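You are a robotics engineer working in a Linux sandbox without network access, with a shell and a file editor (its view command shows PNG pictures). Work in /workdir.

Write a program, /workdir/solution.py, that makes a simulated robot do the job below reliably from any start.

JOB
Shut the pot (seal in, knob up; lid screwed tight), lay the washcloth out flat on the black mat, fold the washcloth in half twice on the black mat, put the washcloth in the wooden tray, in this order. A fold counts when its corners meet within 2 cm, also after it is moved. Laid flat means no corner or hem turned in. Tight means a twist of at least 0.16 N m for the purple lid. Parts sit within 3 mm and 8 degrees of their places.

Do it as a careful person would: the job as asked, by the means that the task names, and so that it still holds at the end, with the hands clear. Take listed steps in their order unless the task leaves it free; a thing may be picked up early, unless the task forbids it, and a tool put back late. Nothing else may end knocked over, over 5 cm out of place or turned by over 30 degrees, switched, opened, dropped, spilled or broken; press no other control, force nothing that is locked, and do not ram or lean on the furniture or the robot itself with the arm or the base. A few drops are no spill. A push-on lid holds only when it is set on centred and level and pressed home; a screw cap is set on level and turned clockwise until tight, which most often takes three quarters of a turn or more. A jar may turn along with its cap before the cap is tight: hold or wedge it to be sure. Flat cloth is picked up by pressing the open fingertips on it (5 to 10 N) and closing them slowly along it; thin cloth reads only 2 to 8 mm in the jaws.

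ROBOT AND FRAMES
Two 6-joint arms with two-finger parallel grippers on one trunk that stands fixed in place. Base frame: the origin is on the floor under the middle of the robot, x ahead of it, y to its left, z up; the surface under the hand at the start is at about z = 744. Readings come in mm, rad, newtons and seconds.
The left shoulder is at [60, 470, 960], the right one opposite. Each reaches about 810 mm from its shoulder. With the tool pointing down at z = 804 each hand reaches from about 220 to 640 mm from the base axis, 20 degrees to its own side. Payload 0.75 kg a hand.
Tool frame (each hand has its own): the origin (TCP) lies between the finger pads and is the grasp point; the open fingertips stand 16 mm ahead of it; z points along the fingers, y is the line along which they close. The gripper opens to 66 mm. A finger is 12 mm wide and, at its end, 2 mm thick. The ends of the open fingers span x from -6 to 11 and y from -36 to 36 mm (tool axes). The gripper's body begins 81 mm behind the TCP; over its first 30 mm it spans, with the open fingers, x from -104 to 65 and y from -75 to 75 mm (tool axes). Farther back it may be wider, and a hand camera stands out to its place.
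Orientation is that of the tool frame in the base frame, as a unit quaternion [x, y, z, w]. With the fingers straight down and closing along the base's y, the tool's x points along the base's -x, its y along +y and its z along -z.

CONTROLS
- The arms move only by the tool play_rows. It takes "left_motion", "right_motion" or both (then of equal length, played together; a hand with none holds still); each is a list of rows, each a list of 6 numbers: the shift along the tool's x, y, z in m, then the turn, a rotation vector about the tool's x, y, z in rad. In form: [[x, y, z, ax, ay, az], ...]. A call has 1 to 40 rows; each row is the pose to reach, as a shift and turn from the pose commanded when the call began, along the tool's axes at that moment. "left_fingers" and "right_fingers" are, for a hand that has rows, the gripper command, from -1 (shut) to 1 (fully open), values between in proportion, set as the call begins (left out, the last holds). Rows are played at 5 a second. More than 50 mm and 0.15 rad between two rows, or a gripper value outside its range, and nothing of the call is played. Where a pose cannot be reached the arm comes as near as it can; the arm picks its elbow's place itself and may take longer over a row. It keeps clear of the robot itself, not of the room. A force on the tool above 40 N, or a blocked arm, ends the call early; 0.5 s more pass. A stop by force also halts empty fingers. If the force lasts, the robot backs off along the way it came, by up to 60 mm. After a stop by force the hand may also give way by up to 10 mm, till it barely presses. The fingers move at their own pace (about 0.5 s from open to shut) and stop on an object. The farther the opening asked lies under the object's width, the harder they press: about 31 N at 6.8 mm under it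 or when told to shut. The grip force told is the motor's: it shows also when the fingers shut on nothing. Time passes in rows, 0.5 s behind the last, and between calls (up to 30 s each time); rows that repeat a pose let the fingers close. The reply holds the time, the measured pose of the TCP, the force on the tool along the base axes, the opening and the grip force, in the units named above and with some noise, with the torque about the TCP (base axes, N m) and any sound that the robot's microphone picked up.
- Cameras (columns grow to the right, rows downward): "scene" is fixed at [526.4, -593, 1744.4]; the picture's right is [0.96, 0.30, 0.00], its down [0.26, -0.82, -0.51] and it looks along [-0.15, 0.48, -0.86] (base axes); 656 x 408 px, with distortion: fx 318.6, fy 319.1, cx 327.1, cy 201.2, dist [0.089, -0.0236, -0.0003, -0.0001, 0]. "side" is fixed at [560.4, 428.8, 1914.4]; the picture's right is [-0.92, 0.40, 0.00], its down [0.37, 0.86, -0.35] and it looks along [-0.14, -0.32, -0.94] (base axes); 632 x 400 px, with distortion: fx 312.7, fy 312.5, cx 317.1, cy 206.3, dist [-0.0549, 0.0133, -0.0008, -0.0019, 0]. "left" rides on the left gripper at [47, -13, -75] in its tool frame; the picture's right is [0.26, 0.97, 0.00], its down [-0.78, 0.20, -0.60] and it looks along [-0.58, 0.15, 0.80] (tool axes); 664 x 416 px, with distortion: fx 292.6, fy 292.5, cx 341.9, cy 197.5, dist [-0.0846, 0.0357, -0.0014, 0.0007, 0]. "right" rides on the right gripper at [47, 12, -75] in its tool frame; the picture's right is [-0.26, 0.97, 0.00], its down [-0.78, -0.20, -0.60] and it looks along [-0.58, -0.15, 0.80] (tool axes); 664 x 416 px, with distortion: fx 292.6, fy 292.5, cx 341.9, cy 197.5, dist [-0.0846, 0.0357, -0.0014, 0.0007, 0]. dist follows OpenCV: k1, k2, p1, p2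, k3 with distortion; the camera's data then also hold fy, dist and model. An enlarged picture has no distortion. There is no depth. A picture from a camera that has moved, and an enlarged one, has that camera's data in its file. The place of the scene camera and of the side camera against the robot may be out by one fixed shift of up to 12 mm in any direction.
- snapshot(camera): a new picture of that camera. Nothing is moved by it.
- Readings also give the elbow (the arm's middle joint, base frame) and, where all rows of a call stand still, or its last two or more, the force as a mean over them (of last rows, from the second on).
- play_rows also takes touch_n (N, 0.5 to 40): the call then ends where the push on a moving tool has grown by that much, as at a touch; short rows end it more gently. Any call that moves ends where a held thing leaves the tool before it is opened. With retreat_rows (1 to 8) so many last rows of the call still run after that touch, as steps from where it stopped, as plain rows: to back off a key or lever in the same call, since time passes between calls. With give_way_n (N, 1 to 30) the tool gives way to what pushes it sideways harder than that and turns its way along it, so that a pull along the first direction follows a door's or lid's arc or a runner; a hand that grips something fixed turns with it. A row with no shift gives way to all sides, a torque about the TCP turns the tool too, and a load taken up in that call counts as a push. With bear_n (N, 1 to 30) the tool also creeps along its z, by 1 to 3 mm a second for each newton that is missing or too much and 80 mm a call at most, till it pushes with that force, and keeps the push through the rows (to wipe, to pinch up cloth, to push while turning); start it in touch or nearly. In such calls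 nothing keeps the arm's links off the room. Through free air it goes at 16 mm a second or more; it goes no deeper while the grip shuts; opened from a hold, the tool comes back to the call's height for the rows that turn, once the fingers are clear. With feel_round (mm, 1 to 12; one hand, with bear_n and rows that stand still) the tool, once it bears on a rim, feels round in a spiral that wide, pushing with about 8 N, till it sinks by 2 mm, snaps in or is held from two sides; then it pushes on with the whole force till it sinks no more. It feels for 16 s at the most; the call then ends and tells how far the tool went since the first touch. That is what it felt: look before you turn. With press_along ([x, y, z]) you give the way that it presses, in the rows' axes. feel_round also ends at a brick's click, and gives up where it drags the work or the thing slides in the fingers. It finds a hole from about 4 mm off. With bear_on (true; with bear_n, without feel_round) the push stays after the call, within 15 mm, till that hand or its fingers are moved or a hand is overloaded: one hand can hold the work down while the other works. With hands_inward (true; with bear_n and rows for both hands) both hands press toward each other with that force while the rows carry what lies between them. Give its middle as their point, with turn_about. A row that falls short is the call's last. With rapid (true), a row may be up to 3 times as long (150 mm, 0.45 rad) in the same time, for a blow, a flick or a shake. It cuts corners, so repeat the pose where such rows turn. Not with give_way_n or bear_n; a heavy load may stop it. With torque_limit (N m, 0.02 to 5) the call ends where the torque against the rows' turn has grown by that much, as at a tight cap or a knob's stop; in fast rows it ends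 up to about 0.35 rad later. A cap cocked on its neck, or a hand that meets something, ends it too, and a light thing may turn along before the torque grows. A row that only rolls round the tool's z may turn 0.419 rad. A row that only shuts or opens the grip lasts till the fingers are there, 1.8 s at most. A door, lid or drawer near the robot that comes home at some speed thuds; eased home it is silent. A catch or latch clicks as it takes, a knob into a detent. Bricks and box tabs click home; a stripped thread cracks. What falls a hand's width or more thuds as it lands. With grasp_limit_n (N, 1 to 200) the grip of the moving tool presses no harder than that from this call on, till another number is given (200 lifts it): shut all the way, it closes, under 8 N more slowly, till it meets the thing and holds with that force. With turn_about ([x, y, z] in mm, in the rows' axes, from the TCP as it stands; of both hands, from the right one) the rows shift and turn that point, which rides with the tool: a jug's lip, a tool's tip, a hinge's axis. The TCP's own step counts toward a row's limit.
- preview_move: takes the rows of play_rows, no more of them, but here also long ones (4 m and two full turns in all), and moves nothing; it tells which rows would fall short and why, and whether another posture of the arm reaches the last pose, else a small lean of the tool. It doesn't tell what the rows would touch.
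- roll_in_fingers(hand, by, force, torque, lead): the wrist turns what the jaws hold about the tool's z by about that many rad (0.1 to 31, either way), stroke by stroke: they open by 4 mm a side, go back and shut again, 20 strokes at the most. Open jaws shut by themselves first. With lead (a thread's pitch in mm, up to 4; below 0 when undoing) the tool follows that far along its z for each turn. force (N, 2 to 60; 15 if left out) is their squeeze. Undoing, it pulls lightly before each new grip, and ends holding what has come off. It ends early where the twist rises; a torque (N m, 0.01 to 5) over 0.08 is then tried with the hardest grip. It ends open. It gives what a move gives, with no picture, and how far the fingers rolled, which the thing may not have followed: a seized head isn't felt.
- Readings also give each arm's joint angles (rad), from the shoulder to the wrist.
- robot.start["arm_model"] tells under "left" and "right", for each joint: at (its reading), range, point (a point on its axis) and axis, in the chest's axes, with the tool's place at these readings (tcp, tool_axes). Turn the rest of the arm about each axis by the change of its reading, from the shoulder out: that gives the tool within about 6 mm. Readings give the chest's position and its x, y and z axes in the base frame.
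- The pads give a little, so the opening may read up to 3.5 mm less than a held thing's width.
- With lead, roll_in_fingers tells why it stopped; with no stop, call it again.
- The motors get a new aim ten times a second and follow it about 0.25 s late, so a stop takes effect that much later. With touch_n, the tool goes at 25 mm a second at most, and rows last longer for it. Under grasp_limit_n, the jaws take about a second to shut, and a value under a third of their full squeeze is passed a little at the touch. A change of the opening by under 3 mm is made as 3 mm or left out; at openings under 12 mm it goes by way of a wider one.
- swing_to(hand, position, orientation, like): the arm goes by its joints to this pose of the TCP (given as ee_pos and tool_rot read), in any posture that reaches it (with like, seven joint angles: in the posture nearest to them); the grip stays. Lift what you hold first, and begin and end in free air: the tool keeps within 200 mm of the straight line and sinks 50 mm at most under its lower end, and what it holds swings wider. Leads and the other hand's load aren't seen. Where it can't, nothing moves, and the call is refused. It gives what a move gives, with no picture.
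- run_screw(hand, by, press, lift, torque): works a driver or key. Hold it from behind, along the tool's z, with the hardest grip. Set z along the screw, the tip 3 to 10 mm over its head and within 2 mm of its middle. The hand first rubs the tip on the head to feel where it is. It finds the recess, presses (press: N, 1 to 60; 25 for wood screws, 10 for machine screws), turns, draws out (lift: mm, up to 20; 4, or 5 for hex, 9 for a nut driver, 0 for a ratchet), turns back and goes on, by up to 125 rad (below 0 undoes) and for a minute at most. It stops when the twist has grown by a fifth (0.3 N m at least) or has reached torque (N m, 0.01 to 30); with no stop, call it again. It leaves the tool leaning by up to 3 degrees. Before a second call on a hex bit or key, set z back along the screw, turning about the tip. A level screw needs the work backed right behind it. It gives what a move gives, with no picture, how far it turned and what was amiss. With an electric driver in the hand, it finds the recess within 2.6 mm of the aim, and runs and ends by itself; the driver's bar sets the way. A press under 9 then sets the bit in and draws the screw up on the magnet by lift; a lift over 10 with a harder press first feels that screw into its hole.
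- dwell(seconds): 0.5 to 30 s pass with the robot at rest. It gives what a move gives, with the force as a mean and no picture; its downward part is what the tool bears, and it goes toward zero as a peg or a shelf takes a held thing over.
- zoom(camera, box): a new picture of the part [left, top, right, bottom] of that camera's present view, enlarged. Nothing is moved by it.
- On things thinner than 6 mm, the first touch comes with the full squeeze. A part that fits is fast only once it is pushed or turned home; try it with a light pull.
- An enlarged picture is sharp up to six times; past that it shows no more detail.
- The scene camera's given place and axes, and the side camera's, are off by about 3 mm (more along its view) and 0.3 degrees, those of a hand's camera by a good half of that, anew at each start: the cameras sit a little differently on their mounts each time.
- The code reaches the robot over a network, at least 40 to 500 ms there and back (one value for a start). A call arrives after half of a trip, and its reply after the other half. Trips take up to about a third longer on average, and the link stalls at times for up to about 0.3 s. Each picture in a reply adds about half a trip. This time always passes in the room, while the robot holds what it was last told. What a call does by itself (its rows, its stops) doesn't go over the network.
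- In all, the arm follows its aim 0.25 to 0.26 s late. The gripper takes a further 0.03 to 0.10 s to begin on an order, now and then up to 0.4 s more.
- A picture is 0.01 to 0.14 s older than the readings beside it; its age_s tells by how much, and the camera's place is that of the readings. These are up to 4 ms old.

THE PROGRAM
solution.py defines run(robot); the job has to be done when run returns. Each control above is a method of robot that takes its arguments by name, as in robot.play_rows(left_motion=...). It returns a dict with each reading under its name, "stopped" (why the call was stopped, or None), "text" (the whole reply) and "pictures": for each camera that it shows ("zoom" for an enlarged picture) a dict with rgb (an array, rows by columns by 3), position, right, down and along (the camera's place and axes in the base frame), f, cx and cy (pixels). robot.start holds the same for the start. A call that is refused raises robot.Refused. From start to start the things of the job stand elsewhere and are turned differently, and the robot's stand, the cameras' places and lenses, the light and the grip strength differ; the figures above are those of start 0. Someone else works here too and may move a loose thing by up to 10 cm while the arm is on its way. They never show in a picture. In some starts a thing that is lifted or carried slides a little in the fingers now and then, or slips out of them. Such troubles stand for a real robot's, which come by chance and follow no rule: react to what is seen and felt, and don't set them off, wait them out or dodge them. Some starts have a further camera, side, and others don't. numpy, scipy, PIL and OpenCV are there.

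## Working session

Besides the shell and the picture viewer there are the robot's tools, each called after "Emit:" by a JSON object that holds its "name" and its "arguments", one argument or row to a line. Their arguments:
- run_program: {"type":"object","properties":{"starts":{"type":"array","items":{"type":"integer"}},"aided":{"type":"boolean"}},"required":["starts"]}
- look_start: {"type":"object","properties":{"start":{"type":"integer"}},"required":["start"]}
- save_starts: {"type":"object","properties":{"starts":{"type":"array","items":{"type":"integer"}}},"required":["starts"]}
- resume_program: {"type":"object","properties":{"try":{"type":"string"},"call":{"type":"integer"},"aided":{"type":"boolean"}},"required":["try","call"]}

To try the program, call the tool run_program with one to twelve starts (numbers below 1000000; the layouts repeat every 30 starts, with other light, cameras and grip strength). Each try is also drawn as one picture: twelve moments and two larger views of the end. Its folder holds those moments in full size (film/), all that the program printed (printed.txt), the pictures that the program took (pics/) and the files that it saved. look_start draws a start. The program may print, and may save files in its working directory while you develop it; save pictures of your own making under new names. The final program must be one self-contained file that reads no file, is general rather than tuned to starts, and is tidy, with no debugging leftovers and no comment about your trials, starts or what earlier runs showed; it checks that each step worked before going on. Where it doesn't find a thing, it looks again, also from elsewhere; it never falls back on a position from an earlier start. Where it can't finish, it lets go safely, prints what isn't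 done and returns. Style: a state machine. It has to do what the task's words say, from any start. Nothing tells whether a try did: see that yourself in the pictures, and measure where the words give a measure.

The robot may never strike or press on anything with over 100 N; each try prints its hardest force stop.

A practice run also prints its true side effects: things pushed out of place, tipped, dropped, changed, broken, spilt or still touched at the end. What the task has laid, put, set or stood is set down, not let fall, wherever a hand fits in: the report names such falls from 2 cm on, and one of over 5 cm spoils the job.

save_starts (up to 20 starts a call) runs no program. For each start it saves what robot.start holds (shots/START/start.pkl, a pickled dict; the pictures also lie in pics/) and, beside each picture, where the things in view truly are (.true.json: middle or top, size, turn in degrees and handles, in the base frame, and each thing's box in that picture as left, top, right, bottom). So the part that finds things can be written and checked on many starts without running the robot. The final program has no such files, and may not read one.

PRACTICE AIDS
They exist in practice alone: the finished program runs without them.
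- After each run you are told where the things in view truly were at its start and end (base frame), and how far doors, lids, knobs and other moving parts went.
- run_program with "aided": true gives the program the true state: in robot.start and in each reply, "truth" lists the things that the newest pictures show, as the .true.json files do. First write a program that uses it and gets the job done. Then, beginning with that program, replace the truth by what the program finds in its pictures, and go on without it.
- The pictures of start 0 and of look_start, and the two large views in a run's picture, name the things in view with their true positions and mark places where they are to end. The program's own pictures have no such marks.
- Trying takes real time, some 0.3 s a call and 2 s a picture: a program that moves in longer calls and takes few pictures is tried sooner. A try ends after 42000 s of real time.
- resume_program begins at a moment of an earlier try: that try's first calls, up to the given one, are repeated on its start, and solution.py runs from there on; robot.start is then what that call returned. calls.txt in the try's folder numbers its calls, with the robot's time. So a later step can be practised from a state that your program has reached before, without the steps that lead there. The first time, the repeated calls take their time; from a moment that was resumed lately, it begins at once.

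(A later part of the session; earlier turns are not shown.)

```bash
cd /workdir && cat src/60_clothview.py src/dev.py; cat tools/ed.py
```

```text
CLOTH_SIDE = 296.0
CLOTH_Z = MAT_Z + 1.5
FIRST_STRIPE, STRIPE_PITCH = 30.0, 60.0


def yellowness(colour):
    return -0.5 * colour[..., 0] + 2 * colour[..., 1]


def cloth_masks(colour, step):
    """Where a plan shows cloth, and where it shows the cloth's white stripes."""
    yellow = cv2.morphologyEx((yellowness(colour) > 0.62).astype(np.uint8), cv2.MORPH_OPEN, disc(2 / step))
    white = (colour[..., 2] > -0.05) & (colour[..., 0] < -0.2) & ~is_wood(colour)
    white &= cv2.dilate(yellow, disc(10 / step)) > 0
    cloth = cv2.morphologyEx(yellow | white, cv2.MORPH_CLOSE, disc(7 / step))
    return cv2.morphologyEx(cloth, cv2.MORPH_OPEN, disc(2 / step)) > 0, (cloth > 0) & (yellow == 0)


def fit_line(points):
    """A point on the line, its direction from the first point to the last, and the largest miss."""
    middle = points.mean(axis=0)
    direction = np.linalg.svd(points - middle)[2][0]
    direction = direction * np.sign(direction @ (points[-1] - points[0]) + 1e-9)
    return middle, direction, np.abs((points - middle) @ across(direction)).max()


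def crossing(a, along_a, b, along_b):
    return a + along_a * ((b - a) @ across(along_b)) / (along_a @ across(along_b) + 1e-9)


class Spot:
    """A place on a straight stretch of the cloth's rim, and the way into the cloth from there."""

    def __init__(self, place, inward):
        self.place, self.inward = place, inward

    @staticmethod
    def between(first, second):
        """The middle of the side that runs anticlockwise from one corner to the other."""
        return Spot((first.place + second.place) / 2, across(unit(second.place - first.place)))

    def seen_in(self, view):
        """This spot, shifted in or out to where the rim lies in another view; None if that is not there."""
        offsets = view.outline[view.clear] - self.place
        depths = (offsets @ self.inward)[np.abs(offsets @ across(self.inward)) < 45]
        depths = depths[np.abs(depths) < 22]
        return Spot(self.place + np.median(depths) * self.inward, self.inward) if len(depths) > 8 else None


class Edge(Spot):
    """A place on the cloth's outline."""

    def __init__(self, view, index):
        super().__init__(view.along(index, 0), across(unit(view.along(index, 16) - view.along(index, -16))))

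    def seen_in(self, view):
        """The same edge in another view; None if it is not there."""
        distances = np.linalg.norm(view.outline - self.place, axis=1)
        edges = (Edge(view, index) for index in np.argsort(distances) if view.clear[index] and distances[index] < 22)
        return next((edge for edge in edges if edge.inward @ self.inward > 0.7), None)


class Corner:
    """A sharp bend of the cloth's outline.

    Its score tells how much it is like a flat corner of the hem, striped which leg the stripes run along,
    and gap how much of its tip is missing."""

    def __init__(self, view, index, span=np.arange(6, 35, 2)):
        lines = [fit_line(view.along(index, way * span)) for way in (1, -1)]
        self.view, self.index = view, index
        self.legs = np.array([line[1] for line in lines])
        self.angle = np.arccos(np.clip(self.legs[0] @ self.legs[1], -1, 1))
        self.inward = unit(self.legs.sum(axis=0))
        self.place = crossing(*lines[0][:2], *lines[1][:2])
        self.gap = float(np.linalg.norm(view.outline - self.place, axis=1).min())
        if self.gap > 25:
            self.place, self.gap = view.outline[index], 25.0
        self.hems = [view.straight_run(index, way) for way in (1, -1)]
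        square = abs(self.angle - np.pi / 2) < 0.35 and max(line[2] for line in lines) < 4
        patterns = [self.pattern(view, *legs) for legs in (self.legs, self.legs[::-1])]
        self.score = max(patterns) if square else 0.0
        self.striped = int(np.argmax(patterns))

    def seen_in(self, view):
        """The nearest corner like this one in another view, a true one if there is any; None if the cloth is gone."""
        for corners in (view.true_corners, view.corners):
            near = [c for c in corners if length(c.place - self.place) < 32 and c.inward @ self.inward > 0.6]
            if near:
                return min(near, key=lambda corner: length(corner.place - self.place))
        return self if np.linalg.norm(view.outline - self.place, axis=1).min() < 12 else None

    @property
    def tip(self):
        """The spot to scoop it by, across its very end."""
        return Spot(self.place + (self.gap - 6) * (6 < self.gap < 25) * self.inward, self.inward)

    def leg_along(self, way):
        return int(np.argmax(self.legs @ way))

    def beside(self, leg, distance=22.0):
        """The spot on one of its hems, this far from the tip."""
        normal = across(self.legs[leg])
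        return Spot(self.place + distance * self.legs[leg], normal * np.sign(normal @ self.inward))

    def pattern(self, view, along, other):
        """The share of a stripe along one hem that is white, less the share of white beside it."""
        def white(offsets):
            places = self.place + np.arange(6, 43, 4)[:, None, None] * along + np.array(offsets)[:, None] * other
            return view.at(view.stripes, places).mean()

        return max(white(stripe + np.array([-2, 0, 2])) - 2 * white(stripe + np.array([-21, -17, -13, 13, 17]))
                   for stripe in FIRST_STRIPE + np.array([-3, 0, 3]))


class SheetCorner(Corner):
    """The corner that lies farthest in a direction, from the hems' course beside it."""

    def __init__(self, view, direction):
        super().__init__(view, int(np.argmax(view.outline @ direction)), np.arange(16, 71, 2))

    def seen_in(self, view):
        """This corner, shifted to where its hems lie in another view; None if they are not there."""
        offsets, normals, misses = view.outline[view.clear] - self.place, across(self.legs), []
        for leg, normal in zip(self.legs, normals):
            beside = (offsets @ normal)[(np.abs(offsets @ leg - 32) < 16) & (np.abs(offsets @ normal) < 14)]
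            if len(beside) < 5:
                return None
            misses.append(np.median(beside))
        shifted = copy(self)
        shifted.place = self.place + np.linalg.lstsq(normals, misses, rcond=0.3)[0]
        return shifted


class ClothView:
    """The cloth as pictures show it from above: what all of them have as cloth at height z."""

    def __init__(self, plan, pictures, z=CLOTH_Z):
        self.plan = plan
        quiet, _DEV['nodump'] = _DEV.get('nodump'), True  # DEV
        self.parts = [ClothView(plan, [picture], z) for picture in pictures] if len(pictures) > 1 else []
        _DEV['nodump'] = quiet  # DEV
        seen = np.array([plan.draw(picture, z, picture.hidden) < 0.5 for picture in pictures])
        masks, stripes = np.swapaxes([cloth_masks(plan.draw(picture, z), plan.step) for picture in pictures], 0, 1)
        self.stripes = ((stripes & seen).sum(axis=0) / np.maximum(seen.sum(axis=0), 1)).astype(np.float32)
        self.unseen = cv2.dilate((~seen.any(axis=0)).astype(np.float32), disc(4 / plan.step))
        mask = (masks & seen).any(axis=0) & (masks | ~seen).all(axis=0)
        contours = cv2.findContours(mask.astype(np.uint8), cv2.RETR_EXTERNAL, cv2.CHAIN_APPROX_NONE)[0]
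        contour = max(contours, key=cv2.contourArea, default=None)
        self.area = 0.0 if contour is None else cv2.contourArea(contour) * plan.step ** 2
        self.found = self.area > 1200
        self.corners = []
        if self.found:
            self.mask = cv2.drawContours(np.zeros(plan.shape, np.uint8), [contour], -1, 1, -1) > 0
            self.middle = plan.xy[self.mask].mean(axis=0)
            self.trace(plan.place(contour[:, 0]))
            self.corners = [Corner(self, index) for index in self.bends()]
        if not quiet: dump_view(self, pictures, seen, z)  # DEV

    def trace(self, points):
        """The outline, a point every 2 mm, anticlockwise."""
        if (across(points - self.middle) * (np.roll(points, -1, axis=0) - points)).sum() < 0:
            points = points[::-1]
        points = np.mean([np.roll(points, k, axis=0) for k in range(-1, 2)], axis=0)
        run = np.r_[0, np.cumsum(np.linalg.norm(np.diff(points, axis=0, append=points[:1]), axis=1))]
        marks = np.arange(0, run[-1], 2.0)
        self.outline = np.column_stack([np.interp(marks, run[:-1], c, period=run[-1]) for c in points.T])
        self.clear = self.at(self.unseen, self.outline[None])[0] < 0.5

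    def at(self, image, places):
        cells = self.plan.cell(places).astype(np.float32)
        return cv2.remap(image, cells[..., 0], cells[..., 1], cv2.INTER_LINEAR, borderMode=cv2.BORDER_REPLICATE)

    def along(self, index, distance):
        return self.outline[(index + np.round(np.asarray(distance) / 2).astype(int)) % len(self.outline)]

    def bends(self):
        """Where the outline is in clear view and turns outwards most sharply."""
        ahead = unit(np.roll(self.outline, -10, axis=0) - self.outline)
        behind = unit(self.outline - np.roll(self.outline, 10, axis=0))
        bend = np.arctan2((across(behind) * ahead).sum(axis=1), (behind * ahead).sum(axis=1))
        near = range(-10, 11)
        sharpest = bend >= np.max([np.roll(bend, k) for k in near], axis=0)
        return np.flatnonzero(sharpest & (bend > 0.8) & np.all([np.roll(self.clear, k) for k in near], axis=0))

    def straight_run(self, index, way):
        """How far the outline runs on from a corner without a kink."""
        for distance in range(24, int(CLOTH_SIDE), 6):
            first, last = (self.along(index, way * np.array([start, start + 16])) for start in (8, distance))
            if (unit(first[1] - first[0]) @ unit(last[1] - last[0]) < 0.9
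                    or not self.clear[(index + way * (distance + 16) // 2) % len(self.clear)]):
                break
        return distance + 6

    @property
    def true_corners(self):
        """The corners of the hem that show in this view or in one of its pictures, the clearest first."""
        found = []
        for corner in sorted(chain(self.corners, *(part.corners for part in self.parts)), key=lambda c: -c.score):
            if corner.score > 0.45 and all(length(corner.place - other.place) > 20 for other in found):
                found.append(corner)
        return found


class Sheet:
    """The outline taken as a four-sided sheet: its corners anticlockwise from the far left, its sides and its fill."""

    def __init__(self, view):
        angle = wrap(np.radians(cv2.minAreaRect(view.outline.astype(np.float32))[2]), np.pi / 2)
        self.corners = [SheetCorner(view, heading(angle + (2 * k + 1) * np.pi / 4)) for k in range(4)]
        self.far_left, self.near_left, self.near_right, self.far_right = self.corners
        self.places = np.array([corner.place for corner in self.corners])
        self.middle, self.turn = self.places.mean(axis=0), angle
        self.sides = np.linalg.norm(self.places - np.roll(self.places, -1, axis=0), axis=1)
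        self.fill = view.area / max(cv2.contourArea(self.places.astype(np.float32)), 1.0)
        self.gaps = np.array([corner.gap for corner in self.corners])
        self.shown = view.clear.mean()
        log("sheet", self.middle, "sides", self.sides, "fill %.3f" % self.fill, "gaps", self.gaps, "shown", self.shown, "turn", np.degrees(angle), "scores", [round(float(c.score), 1) for c in self.corners])  # DEV

    def measures(self, depth, width, under, over, gap):
        """Whether it is a full rectangle of this depth and width, give or take."""
        misses = self.sides - [depth, width, depth, width]
        return bool(misses.min() > -under and misses.max() < over and abs(self.fill - 1) < 0.05
                    and self.gaps.max() < gap and self.shown > 0.85)


def hanging_length(picture, tip):
    """How far the cloth hangs down from tip; 0 if it does not."""
    step = 2.0
    sideways = at_height(across(unit((tip - picture.pose.p)[:2])), 0.0)
    drops, offsets = np.arange(0, tip[2] - MAT_Z, step), np.arange(-200, 201, step)
    pixels = picture.project(tip - drops[:, None, None] * UP + offsets[:, None] * sideways)
    cloth = cloth_masks(picture.sample(pixels), step)[0]
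    labels = cv2.connectedComponents(cloth.astype(np.uint8))[1]
    below = labels[(drops > 20) & (drops < 120)][:, np.abs(offsets) < 50]
    dump('hang', picture.sample(pixels, picture.rgb.astype(np.float32)) * (0.6 + 0.4 * cloth[..., None]))  # DEV
    if (below > 0).mean() < 0.15:
        return 0.0
    return float(drops[(labels == np.bincount(below[below > 0]).argmax()).any(axis=1)].max())


import pickle, time, io, traceback  # DEV
np.set_printoptions(precision=1, suppress=True, linewidth=220)  # DEV
_DEV = dict(calls=0, t=0.0, truth={}, f=None, quiet=False, t0=time.time())  # DEV
TRUTH = _DEV['truth']  # DEV
def log(*a):  # DEV
    if _DEV['quiet']: print(*a); return  # DEV
    if _DEV['f'] is None: _DEV['f'] = open('log.txt', 'w')  # DEV
    a = [round(float(x), 2) if isinstance(x, (float, np.floating)) else x for x in a]  # DEV
    print('[%d %.0fs]' % (_DEV['calls'], _DEV['t']), *a, file=_DEV['f'], flush=True)  # DEV
def note_reply(control, args, r):  # DEV
    _DEV['reply'] = r; _DEV['calls'] += 1; _DEV['t'] = r.get('time', _DEV['t'])  # DEV
    for t in r.get('truth') or []: TRUTH[t['name']] = t  # DEV
    if r.get('stopped'): log('   stopped:', r['stopped'])  # DEV
    extra = {k: v for k, v in r.items() if not (k in ('stopped', 'text', 'time', 'truth', 'pictures', 'taken', 'arm_model', 'stops so far') or k.startswith(('left_', 'right_', 'chest')) or 'joints allow' in k or 'of its own' in k)}  # DEV
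    if extra: log('   told:', extra)  # DEV
def note_picture(camera, p):  # DEV
    d = {k: v for k, v in vars(p).items() if k not in ('rgb', 'colour', 'hidden')}  # DEV
    d = {k: (v.p, v.R) if isinstance(v, Pose) else v for k, v in d.items()}  # DEV
    p.number = _DEV['calls']  # DEV
    _DEV.setdefault('pics', {})[_DEV['calls']] = dict(d, camera=camera, truth=dict(TRUTH), rgb=cv2.imencode('.png', p.rgb)[1] if _DEV.get('keep') else None, hidden=cv2.imencode('.png', (p.hidden > .5).astype(np.uint8))[1] if _DEV.get('keep') else None)  # DEV
def keep(name, value):  # DEV
    pickle.dump(value, open(name + '.pkl', 'wb'))  # DEV
def dump(name, rgb):  # DEV
    if not _DEV['quiet']: cv2.imwrite('d%03d_%s.jpg' % (_DEV['calls'], name), np.nan_to_num(rgb).astype(np.uint8)[..., ::-1])  # DEV
def finish_dev():  # DEV
    keep('pics', _DEV.get('pics', {})); keep('lags', _DEV.get('lags', [])); log('real seconds', time.time() - _DEV['t0'])  # DEV
def checkpoint(name, thing):  # DEV
    import copyreg  # DEV
    class P(pickle.Pickler):  # DEV
        def persistent_id(self, o):  # DEV
            if o is _DEV.get('robot'): return 'robot'  # DEV
            if isinstance(o, type) and globals().get(o.__name__) is o and o.__module__ == Pose.__module__: return o.__name__  # DEV
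    P(open('ck_%s.pkl' % name, 'wb')).dump((thing, _DEV['calls'], dict(TRUTH))); log('checkpoint', name)  # DEV
def restore(path):  # DEV
    class U(pickle.Unpickler):  # DEV
        def persistent_load(self, i): return _DEV.get('robot') if i == 'robot' else globals()[i]  # DEV
    thing, _DEV['calls'], t = U(open(path, 'rb')).load(); TRUTH.update(t)  # DEV
    return thing  # DEV
def dump_view(v, pictures, seen, z):  # DEV
    plan = v.plan; ims = [np.nan_to_num(plan.draw(p, z, p.rgb.astype(np.float32))) * (0.4 + 0.6 * s[..., None]) for p, s in zip(pictures, seen)]  # DEV
    ims = [np.ascontiguousarray(i.astype(np.uint8)) for i in ims]  # DEV
    if v.found:  # DEV
        for im in ims:  # DEV
            cv2.polylines(im, [plan.cell(v.outline).round().astype(np.int32)], True, (255, 0, 0), 1)  # DEV
            for c in v.corners + v.true_corners:  # DEV
                q = plan.cell(c.place).astype(int).tolist(); cv2.circle(im, q, 4, (0, 255, 0) if c.score > .45 else (255, 0, 255), 1)  # DEV
                cv2.putText(im, '%.1f' % c.score, (q[0] + 5, q[1]), 0, .35, (255, 255, 255))  # DEV
        x = plan.cell(v.outline); a = np.maximum(x.min(0).astype(int) - 30, 0); b = x.max(0).astype(int) + 30  # DEV
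        ims = [i[a[1]:b[1], a[0]:b[0]] for i in ims]  # DEV
        log('view area %.2f' % (v.area / 90000), [(c.place.round().astype(int).tolist(), int(np.degrees(c.angle)), round(float(c.score), 1), c.hems) for c in v.true_corners])  # DEV
    v.image = np.hstack(ims); dump('view', v.image)  # DEV
def dump_round(part, picture, foot):  # DEV
    im = picture.rgb.copy()  # DEV
    for r, h in part.circles:  # DEV
        for q in picture.project(foot + r * part.RING + h * UP)[::2]: cv2.circle(im, tuple(q.round().astype(int).tolist()), 1, (0, 255, 0), -1)  # DEV
    _DEV['round'] = im; dump(part.name.replace(' ', '_'), im)  # DEV
def note_lag(arm, lag, end, path, bad):  # DEV
    e = np.linalg.lstsq(arm.jacobian(arm.reading), arm.reading.twist_to(end), rcond=None)[0]  # DEV
    _DEV.setdefault('lags', []).append(dict(n=_DEV['calls'], arm=arm.name, old=arm.lag, new=lag, e=e, rows=len(path), rest=sum(p is path[-1] for p in path) - 1, bad=bool(bad) or bool(arm.strain.any()), p=arm.reading.p, q=_DEV['reply'].get(arm.name + '_joint angles')))  # DEV
PARAMS = {}  # DEV
class Halt(Exception): pass  # DEV
def true_corners(rig): return np.array(TRUTH['washcloth']['own_corners']) + rig.off  # DEV
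def note_mat(rig, mat): rig.off = np.r_[mat.centre - TRUTH['black mat']['top'][:2], 0] if 'black mat' in TRUTH else np.zeros(3); log('mat', mat.centre, np.degrees(mat.yaw), 'off', rig.off)  # DEV
def corner_error(rig, p):  # DEV
    if 'washcloth' not in TRUTH: return None  # DEV
    d = p - true_corners(rig)[:, :2]; return d[np.argmin(np.linalg.norm(d, axis=1))]  # DEV
def hang_truth(rig, tip):  # DEV
    if 'washcloth' in TRUTH: c = true_corners(rig); return 'true', round(tip[2] - c[:, 2].min()), 'held at', np.sort(np.linalg.norm(c - tip, axis=1)).round()  # DEV
def log_cloth(rig, look=False):  # DEV
    if 'washcloth' not in TRUTH: return  # DEV
    if look: show_hands(rig, 'end', 90)  # DEV
    c = true_corners(rig); t = TRUTH['washcloth']; d = np.linalg.norm(c[:, None] - c, axis=2)  # DEV
    line = ('cloth', (c - [0, 0, MAT_Z]).round(0).astype(int).tolist(), 'open', t['lies_open'], 'top', t['top_z'] - MAT_Z, 'pairs %.0f all %.0f' % (min(max(d[0, 1], d[2, 3]), max(d[0, 3], d[1, 2])), d.max()))  # DEV
    if line != _DEV.get('line'): log(*line)  # DEV
    _DEV['line'] = line  # DEV
def show_hands(rig, name, half):  # DEV
    if not PARAMS.get('peek'): return  # DEV
    box = np.array([a.pose.tip + [x * half, y * half * .5, z] for a in rig.arms for x in (-1, 1) for y in (-1, 1) for z in (MAT_Z - a.pose.tip[2], 0)])  # DEV
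    dump(name, rig.look_at('scene', box).rgb)  # DEV
def peek(rig, arms):  # DEV
    if not PARAMS.get('peek'): return  # DEV
    ims = []  # DEV
    for a in arms:  # DEV
        box = np.array([a.pose.tip + a.pose.R @ [x * 20, y * 32, 0] for x in (-1, 1) for y in (-1, 1)]); ims.append(cv2.resize(rig.look_at(a.name, box).rgb, (332, 208)))  # DEV
    dump('peek', np.hstack(ims)); log_cloth(rig)  # DEV
def rel(rig, what):  # DEV
    if 'washcloth' not in TRUTH or not PARAMS.get('peek'): return  # DEV
    rig.look('scene', [300, 180, 360, 220]); c = true_corners(rig) - [0, 0, MAT_Z]  # DEV
    if not hasattr(rig, 'order') or what == 'flat':  # DEV
        if what != 'flat': return  # DEV
        m = c.mean(0); rig.order = [int(np.argmax((c - m)[:, :2] @ d)) for d in ([1, -1], [-1, -1], [-1, 1], [1, 1])]  # DEV
    c = c[rig.order]; r = lambda v: str(v.round().astype(int).tolist()).replace(' ', ''); d = np.linalg.norm(c[:, None] - c, axis=2)  # DEV
    if what == 'flat' or d[0, 1] < 80: log('REL', what, *(rig.order if what == 'flat' else ()), 'BR', r(c[0]), 'TR-BR', r(c[1] - c[0]), 'BL', r(c[3]), 'TL-BL', r(c[2] - c[3]), *(('BL-BR', r(c[3] - c[0]), 'ALL %.1f' % d.max(), 'xy %.1f' % np.linalg.norm(c[:, None, :2] - c[:, :2], axis=2).max()) if d.max() < 100 else ()))  # DEV
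def shots(rig, name, places, half=45):  # DEV
    if not PARAMS.get('peek'): return  # DEV
    boxes = [np.array([[p[0] + a * half, p[1] + b * half, z] for a in (-1, 1) for b in (-1, 1) for z in (744, 770)]) for p in places]  # DEV
    dump(name, np.hstack([cv2.resize(rig.look_at('scene', box).rgb[:, 120:540], (250, 247)) for box in boxes]))  # DEV
def enter_state(job, state):  # DEV
    log('STATE', state, job.entered[state] + 1)  # DEV
    if state in ('look_into_pot', 'press_seal', 'set_lid_on', 'turn_lid') or (state == 'find_cloth' and not job.entered[state]):  # DEV
        for n in ('body butter pot', 'white seal', 'purple lid'):  # DEV
            if n in TRUTH: t = TRUTH[n]; log('  T', n[-4:], t.get('centre'), 'yaw', t.get('yaw'), 'tilt', t.get('tilt'), t.get('foot_top_z'))  # DEV
    if state in PARAMS.get('halt_at', ()) and _DEV.get('begun') or _DEV['t'] - _DEV['t_first'] > PARAMS.get('halt_time', 1e9): raise Halt(state)  # DEV
    _DEV['begun'] = True  # DEV
    if PARAMS.get('checkpoints') and state not in ('survey', 'look_into_pot', 'press_seal'):  # DEV
        r = job.rig.call('dwell', seconds=0.5); name = '%03d_%s' % (_DEV['calls'], state); checkpoint(name, (job, state))  # DEV
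        open('ck.idx', 'a').write(repr((name, r['time'], list(r['left_ee_pos']) + list(r['right_ee_pos']))) + '\n')  # DEV
def note_trouble(job, state, trouble):  # DEV
    log('TROUBLE', state, trouble)  # DEV
    if PARAMS.get('peek'): dump('trouble', job.rig.look('scene').rgb); log_cloth(job.rig)  # DEV
    if state in PARAMS.get('halt_trouble', ()): raise Halt(state)  # DEV
def skip_pot(job):  # DEV
    job.cloth = ClothWork(job.rig, job.pot.mat, np.array(TRUTH['body butter pot']['centre']) + job.rig.off); return 'find_cloth'  # DEV
def variant():  # DEV
    import glob, os  # DEV
    Q = eval(open('/workdir/queue.txt').read())  # DEV
    n = len(set(os.path.basename(d)[:3] for d in glob.glob('/workdir/runs/*') if os.path.basename(d)[:3] >= Q[0] and os.path.exists(d + '/log.txt') and os.path.realpath(d) != os.path.realpath('.')))  # DEV
    log('VAR', n, Q[1 + n]); return Q[1 + n]  # DEV
def dev_run(robot):  # DEV
    import glob, os  # DEV
    _DEV['robot'] = robot; _DEV['keep'] = PARAMS.get('keep', True); s = robot.start; _DEV['t_first'] = s.get('time', 0)  # DEV
    try:  # DEV
        if s.get('time', 0) < 1:  # DEV
            note_reply('start', {}, s); _DEV['calls'] = 0; job, state = Job(robot), 'survey'  # DEV
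        else:  # DEV
            here = np.r_[s['left_ee_pos'], s['right_ee_pos']]  # DEV
            found = [(abs(t - s['time']) + np.abs(here - p).max(), os.path.dirname(f) + '/ck_%s.pkl' % n) for f in glob.glob('/workdir/runs/*/ck.idx') for n, t, p in map(eval, open(f))]  # DEV
            job, state = restore(min(found)[1]); _DEV['t'] = s['time']; log('resumed', min(found))  # DEV
        if PARAMS.get('queue'): PARAMS.update(variant())  # DEV
        for k, v in PARAMS.items():  # DEV
            if k in globals().get('F', ()): F[k] = v  # DEV
            if '.' in k: setattr(globals()[k.split('.')[0]], k.split('.')[1], v)  # DEV
        if 'experiment' in globals(): return experiment(job)  # DEV
        job.run(PARAMS.get('state', state)); log('END steps', job.steps_done)  # DEV
    except Halt as h: log('HALT', h)  # DEV
    except Exception: log(traceback.format_exc()); print('EXC')  # DEV
    finally: finish_dev()  # DEV
def sub(path, old, new, count=1):
    s = open(path).read(); assert old in s, (path, old[:60]); open(path, 'w').write(s.replace(old, new, count))
def cut(path, start, end, new=''):
    s = open(path).read(); a = s.index(start); b = s.index(end, a) if end else len(s); open(path, 'w').write(s[:a] + new + s[b:])
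G, PIC, A, SV, RD, PT, V, T, H, C, M = ('/workdir/src/%s.py' % n for n in '10_geometry 20_picture 30_arm 40_survey 50_rounds 55_pot 60_clothview 62_tray 70_hand 75_cloth 90_main'.split())
```

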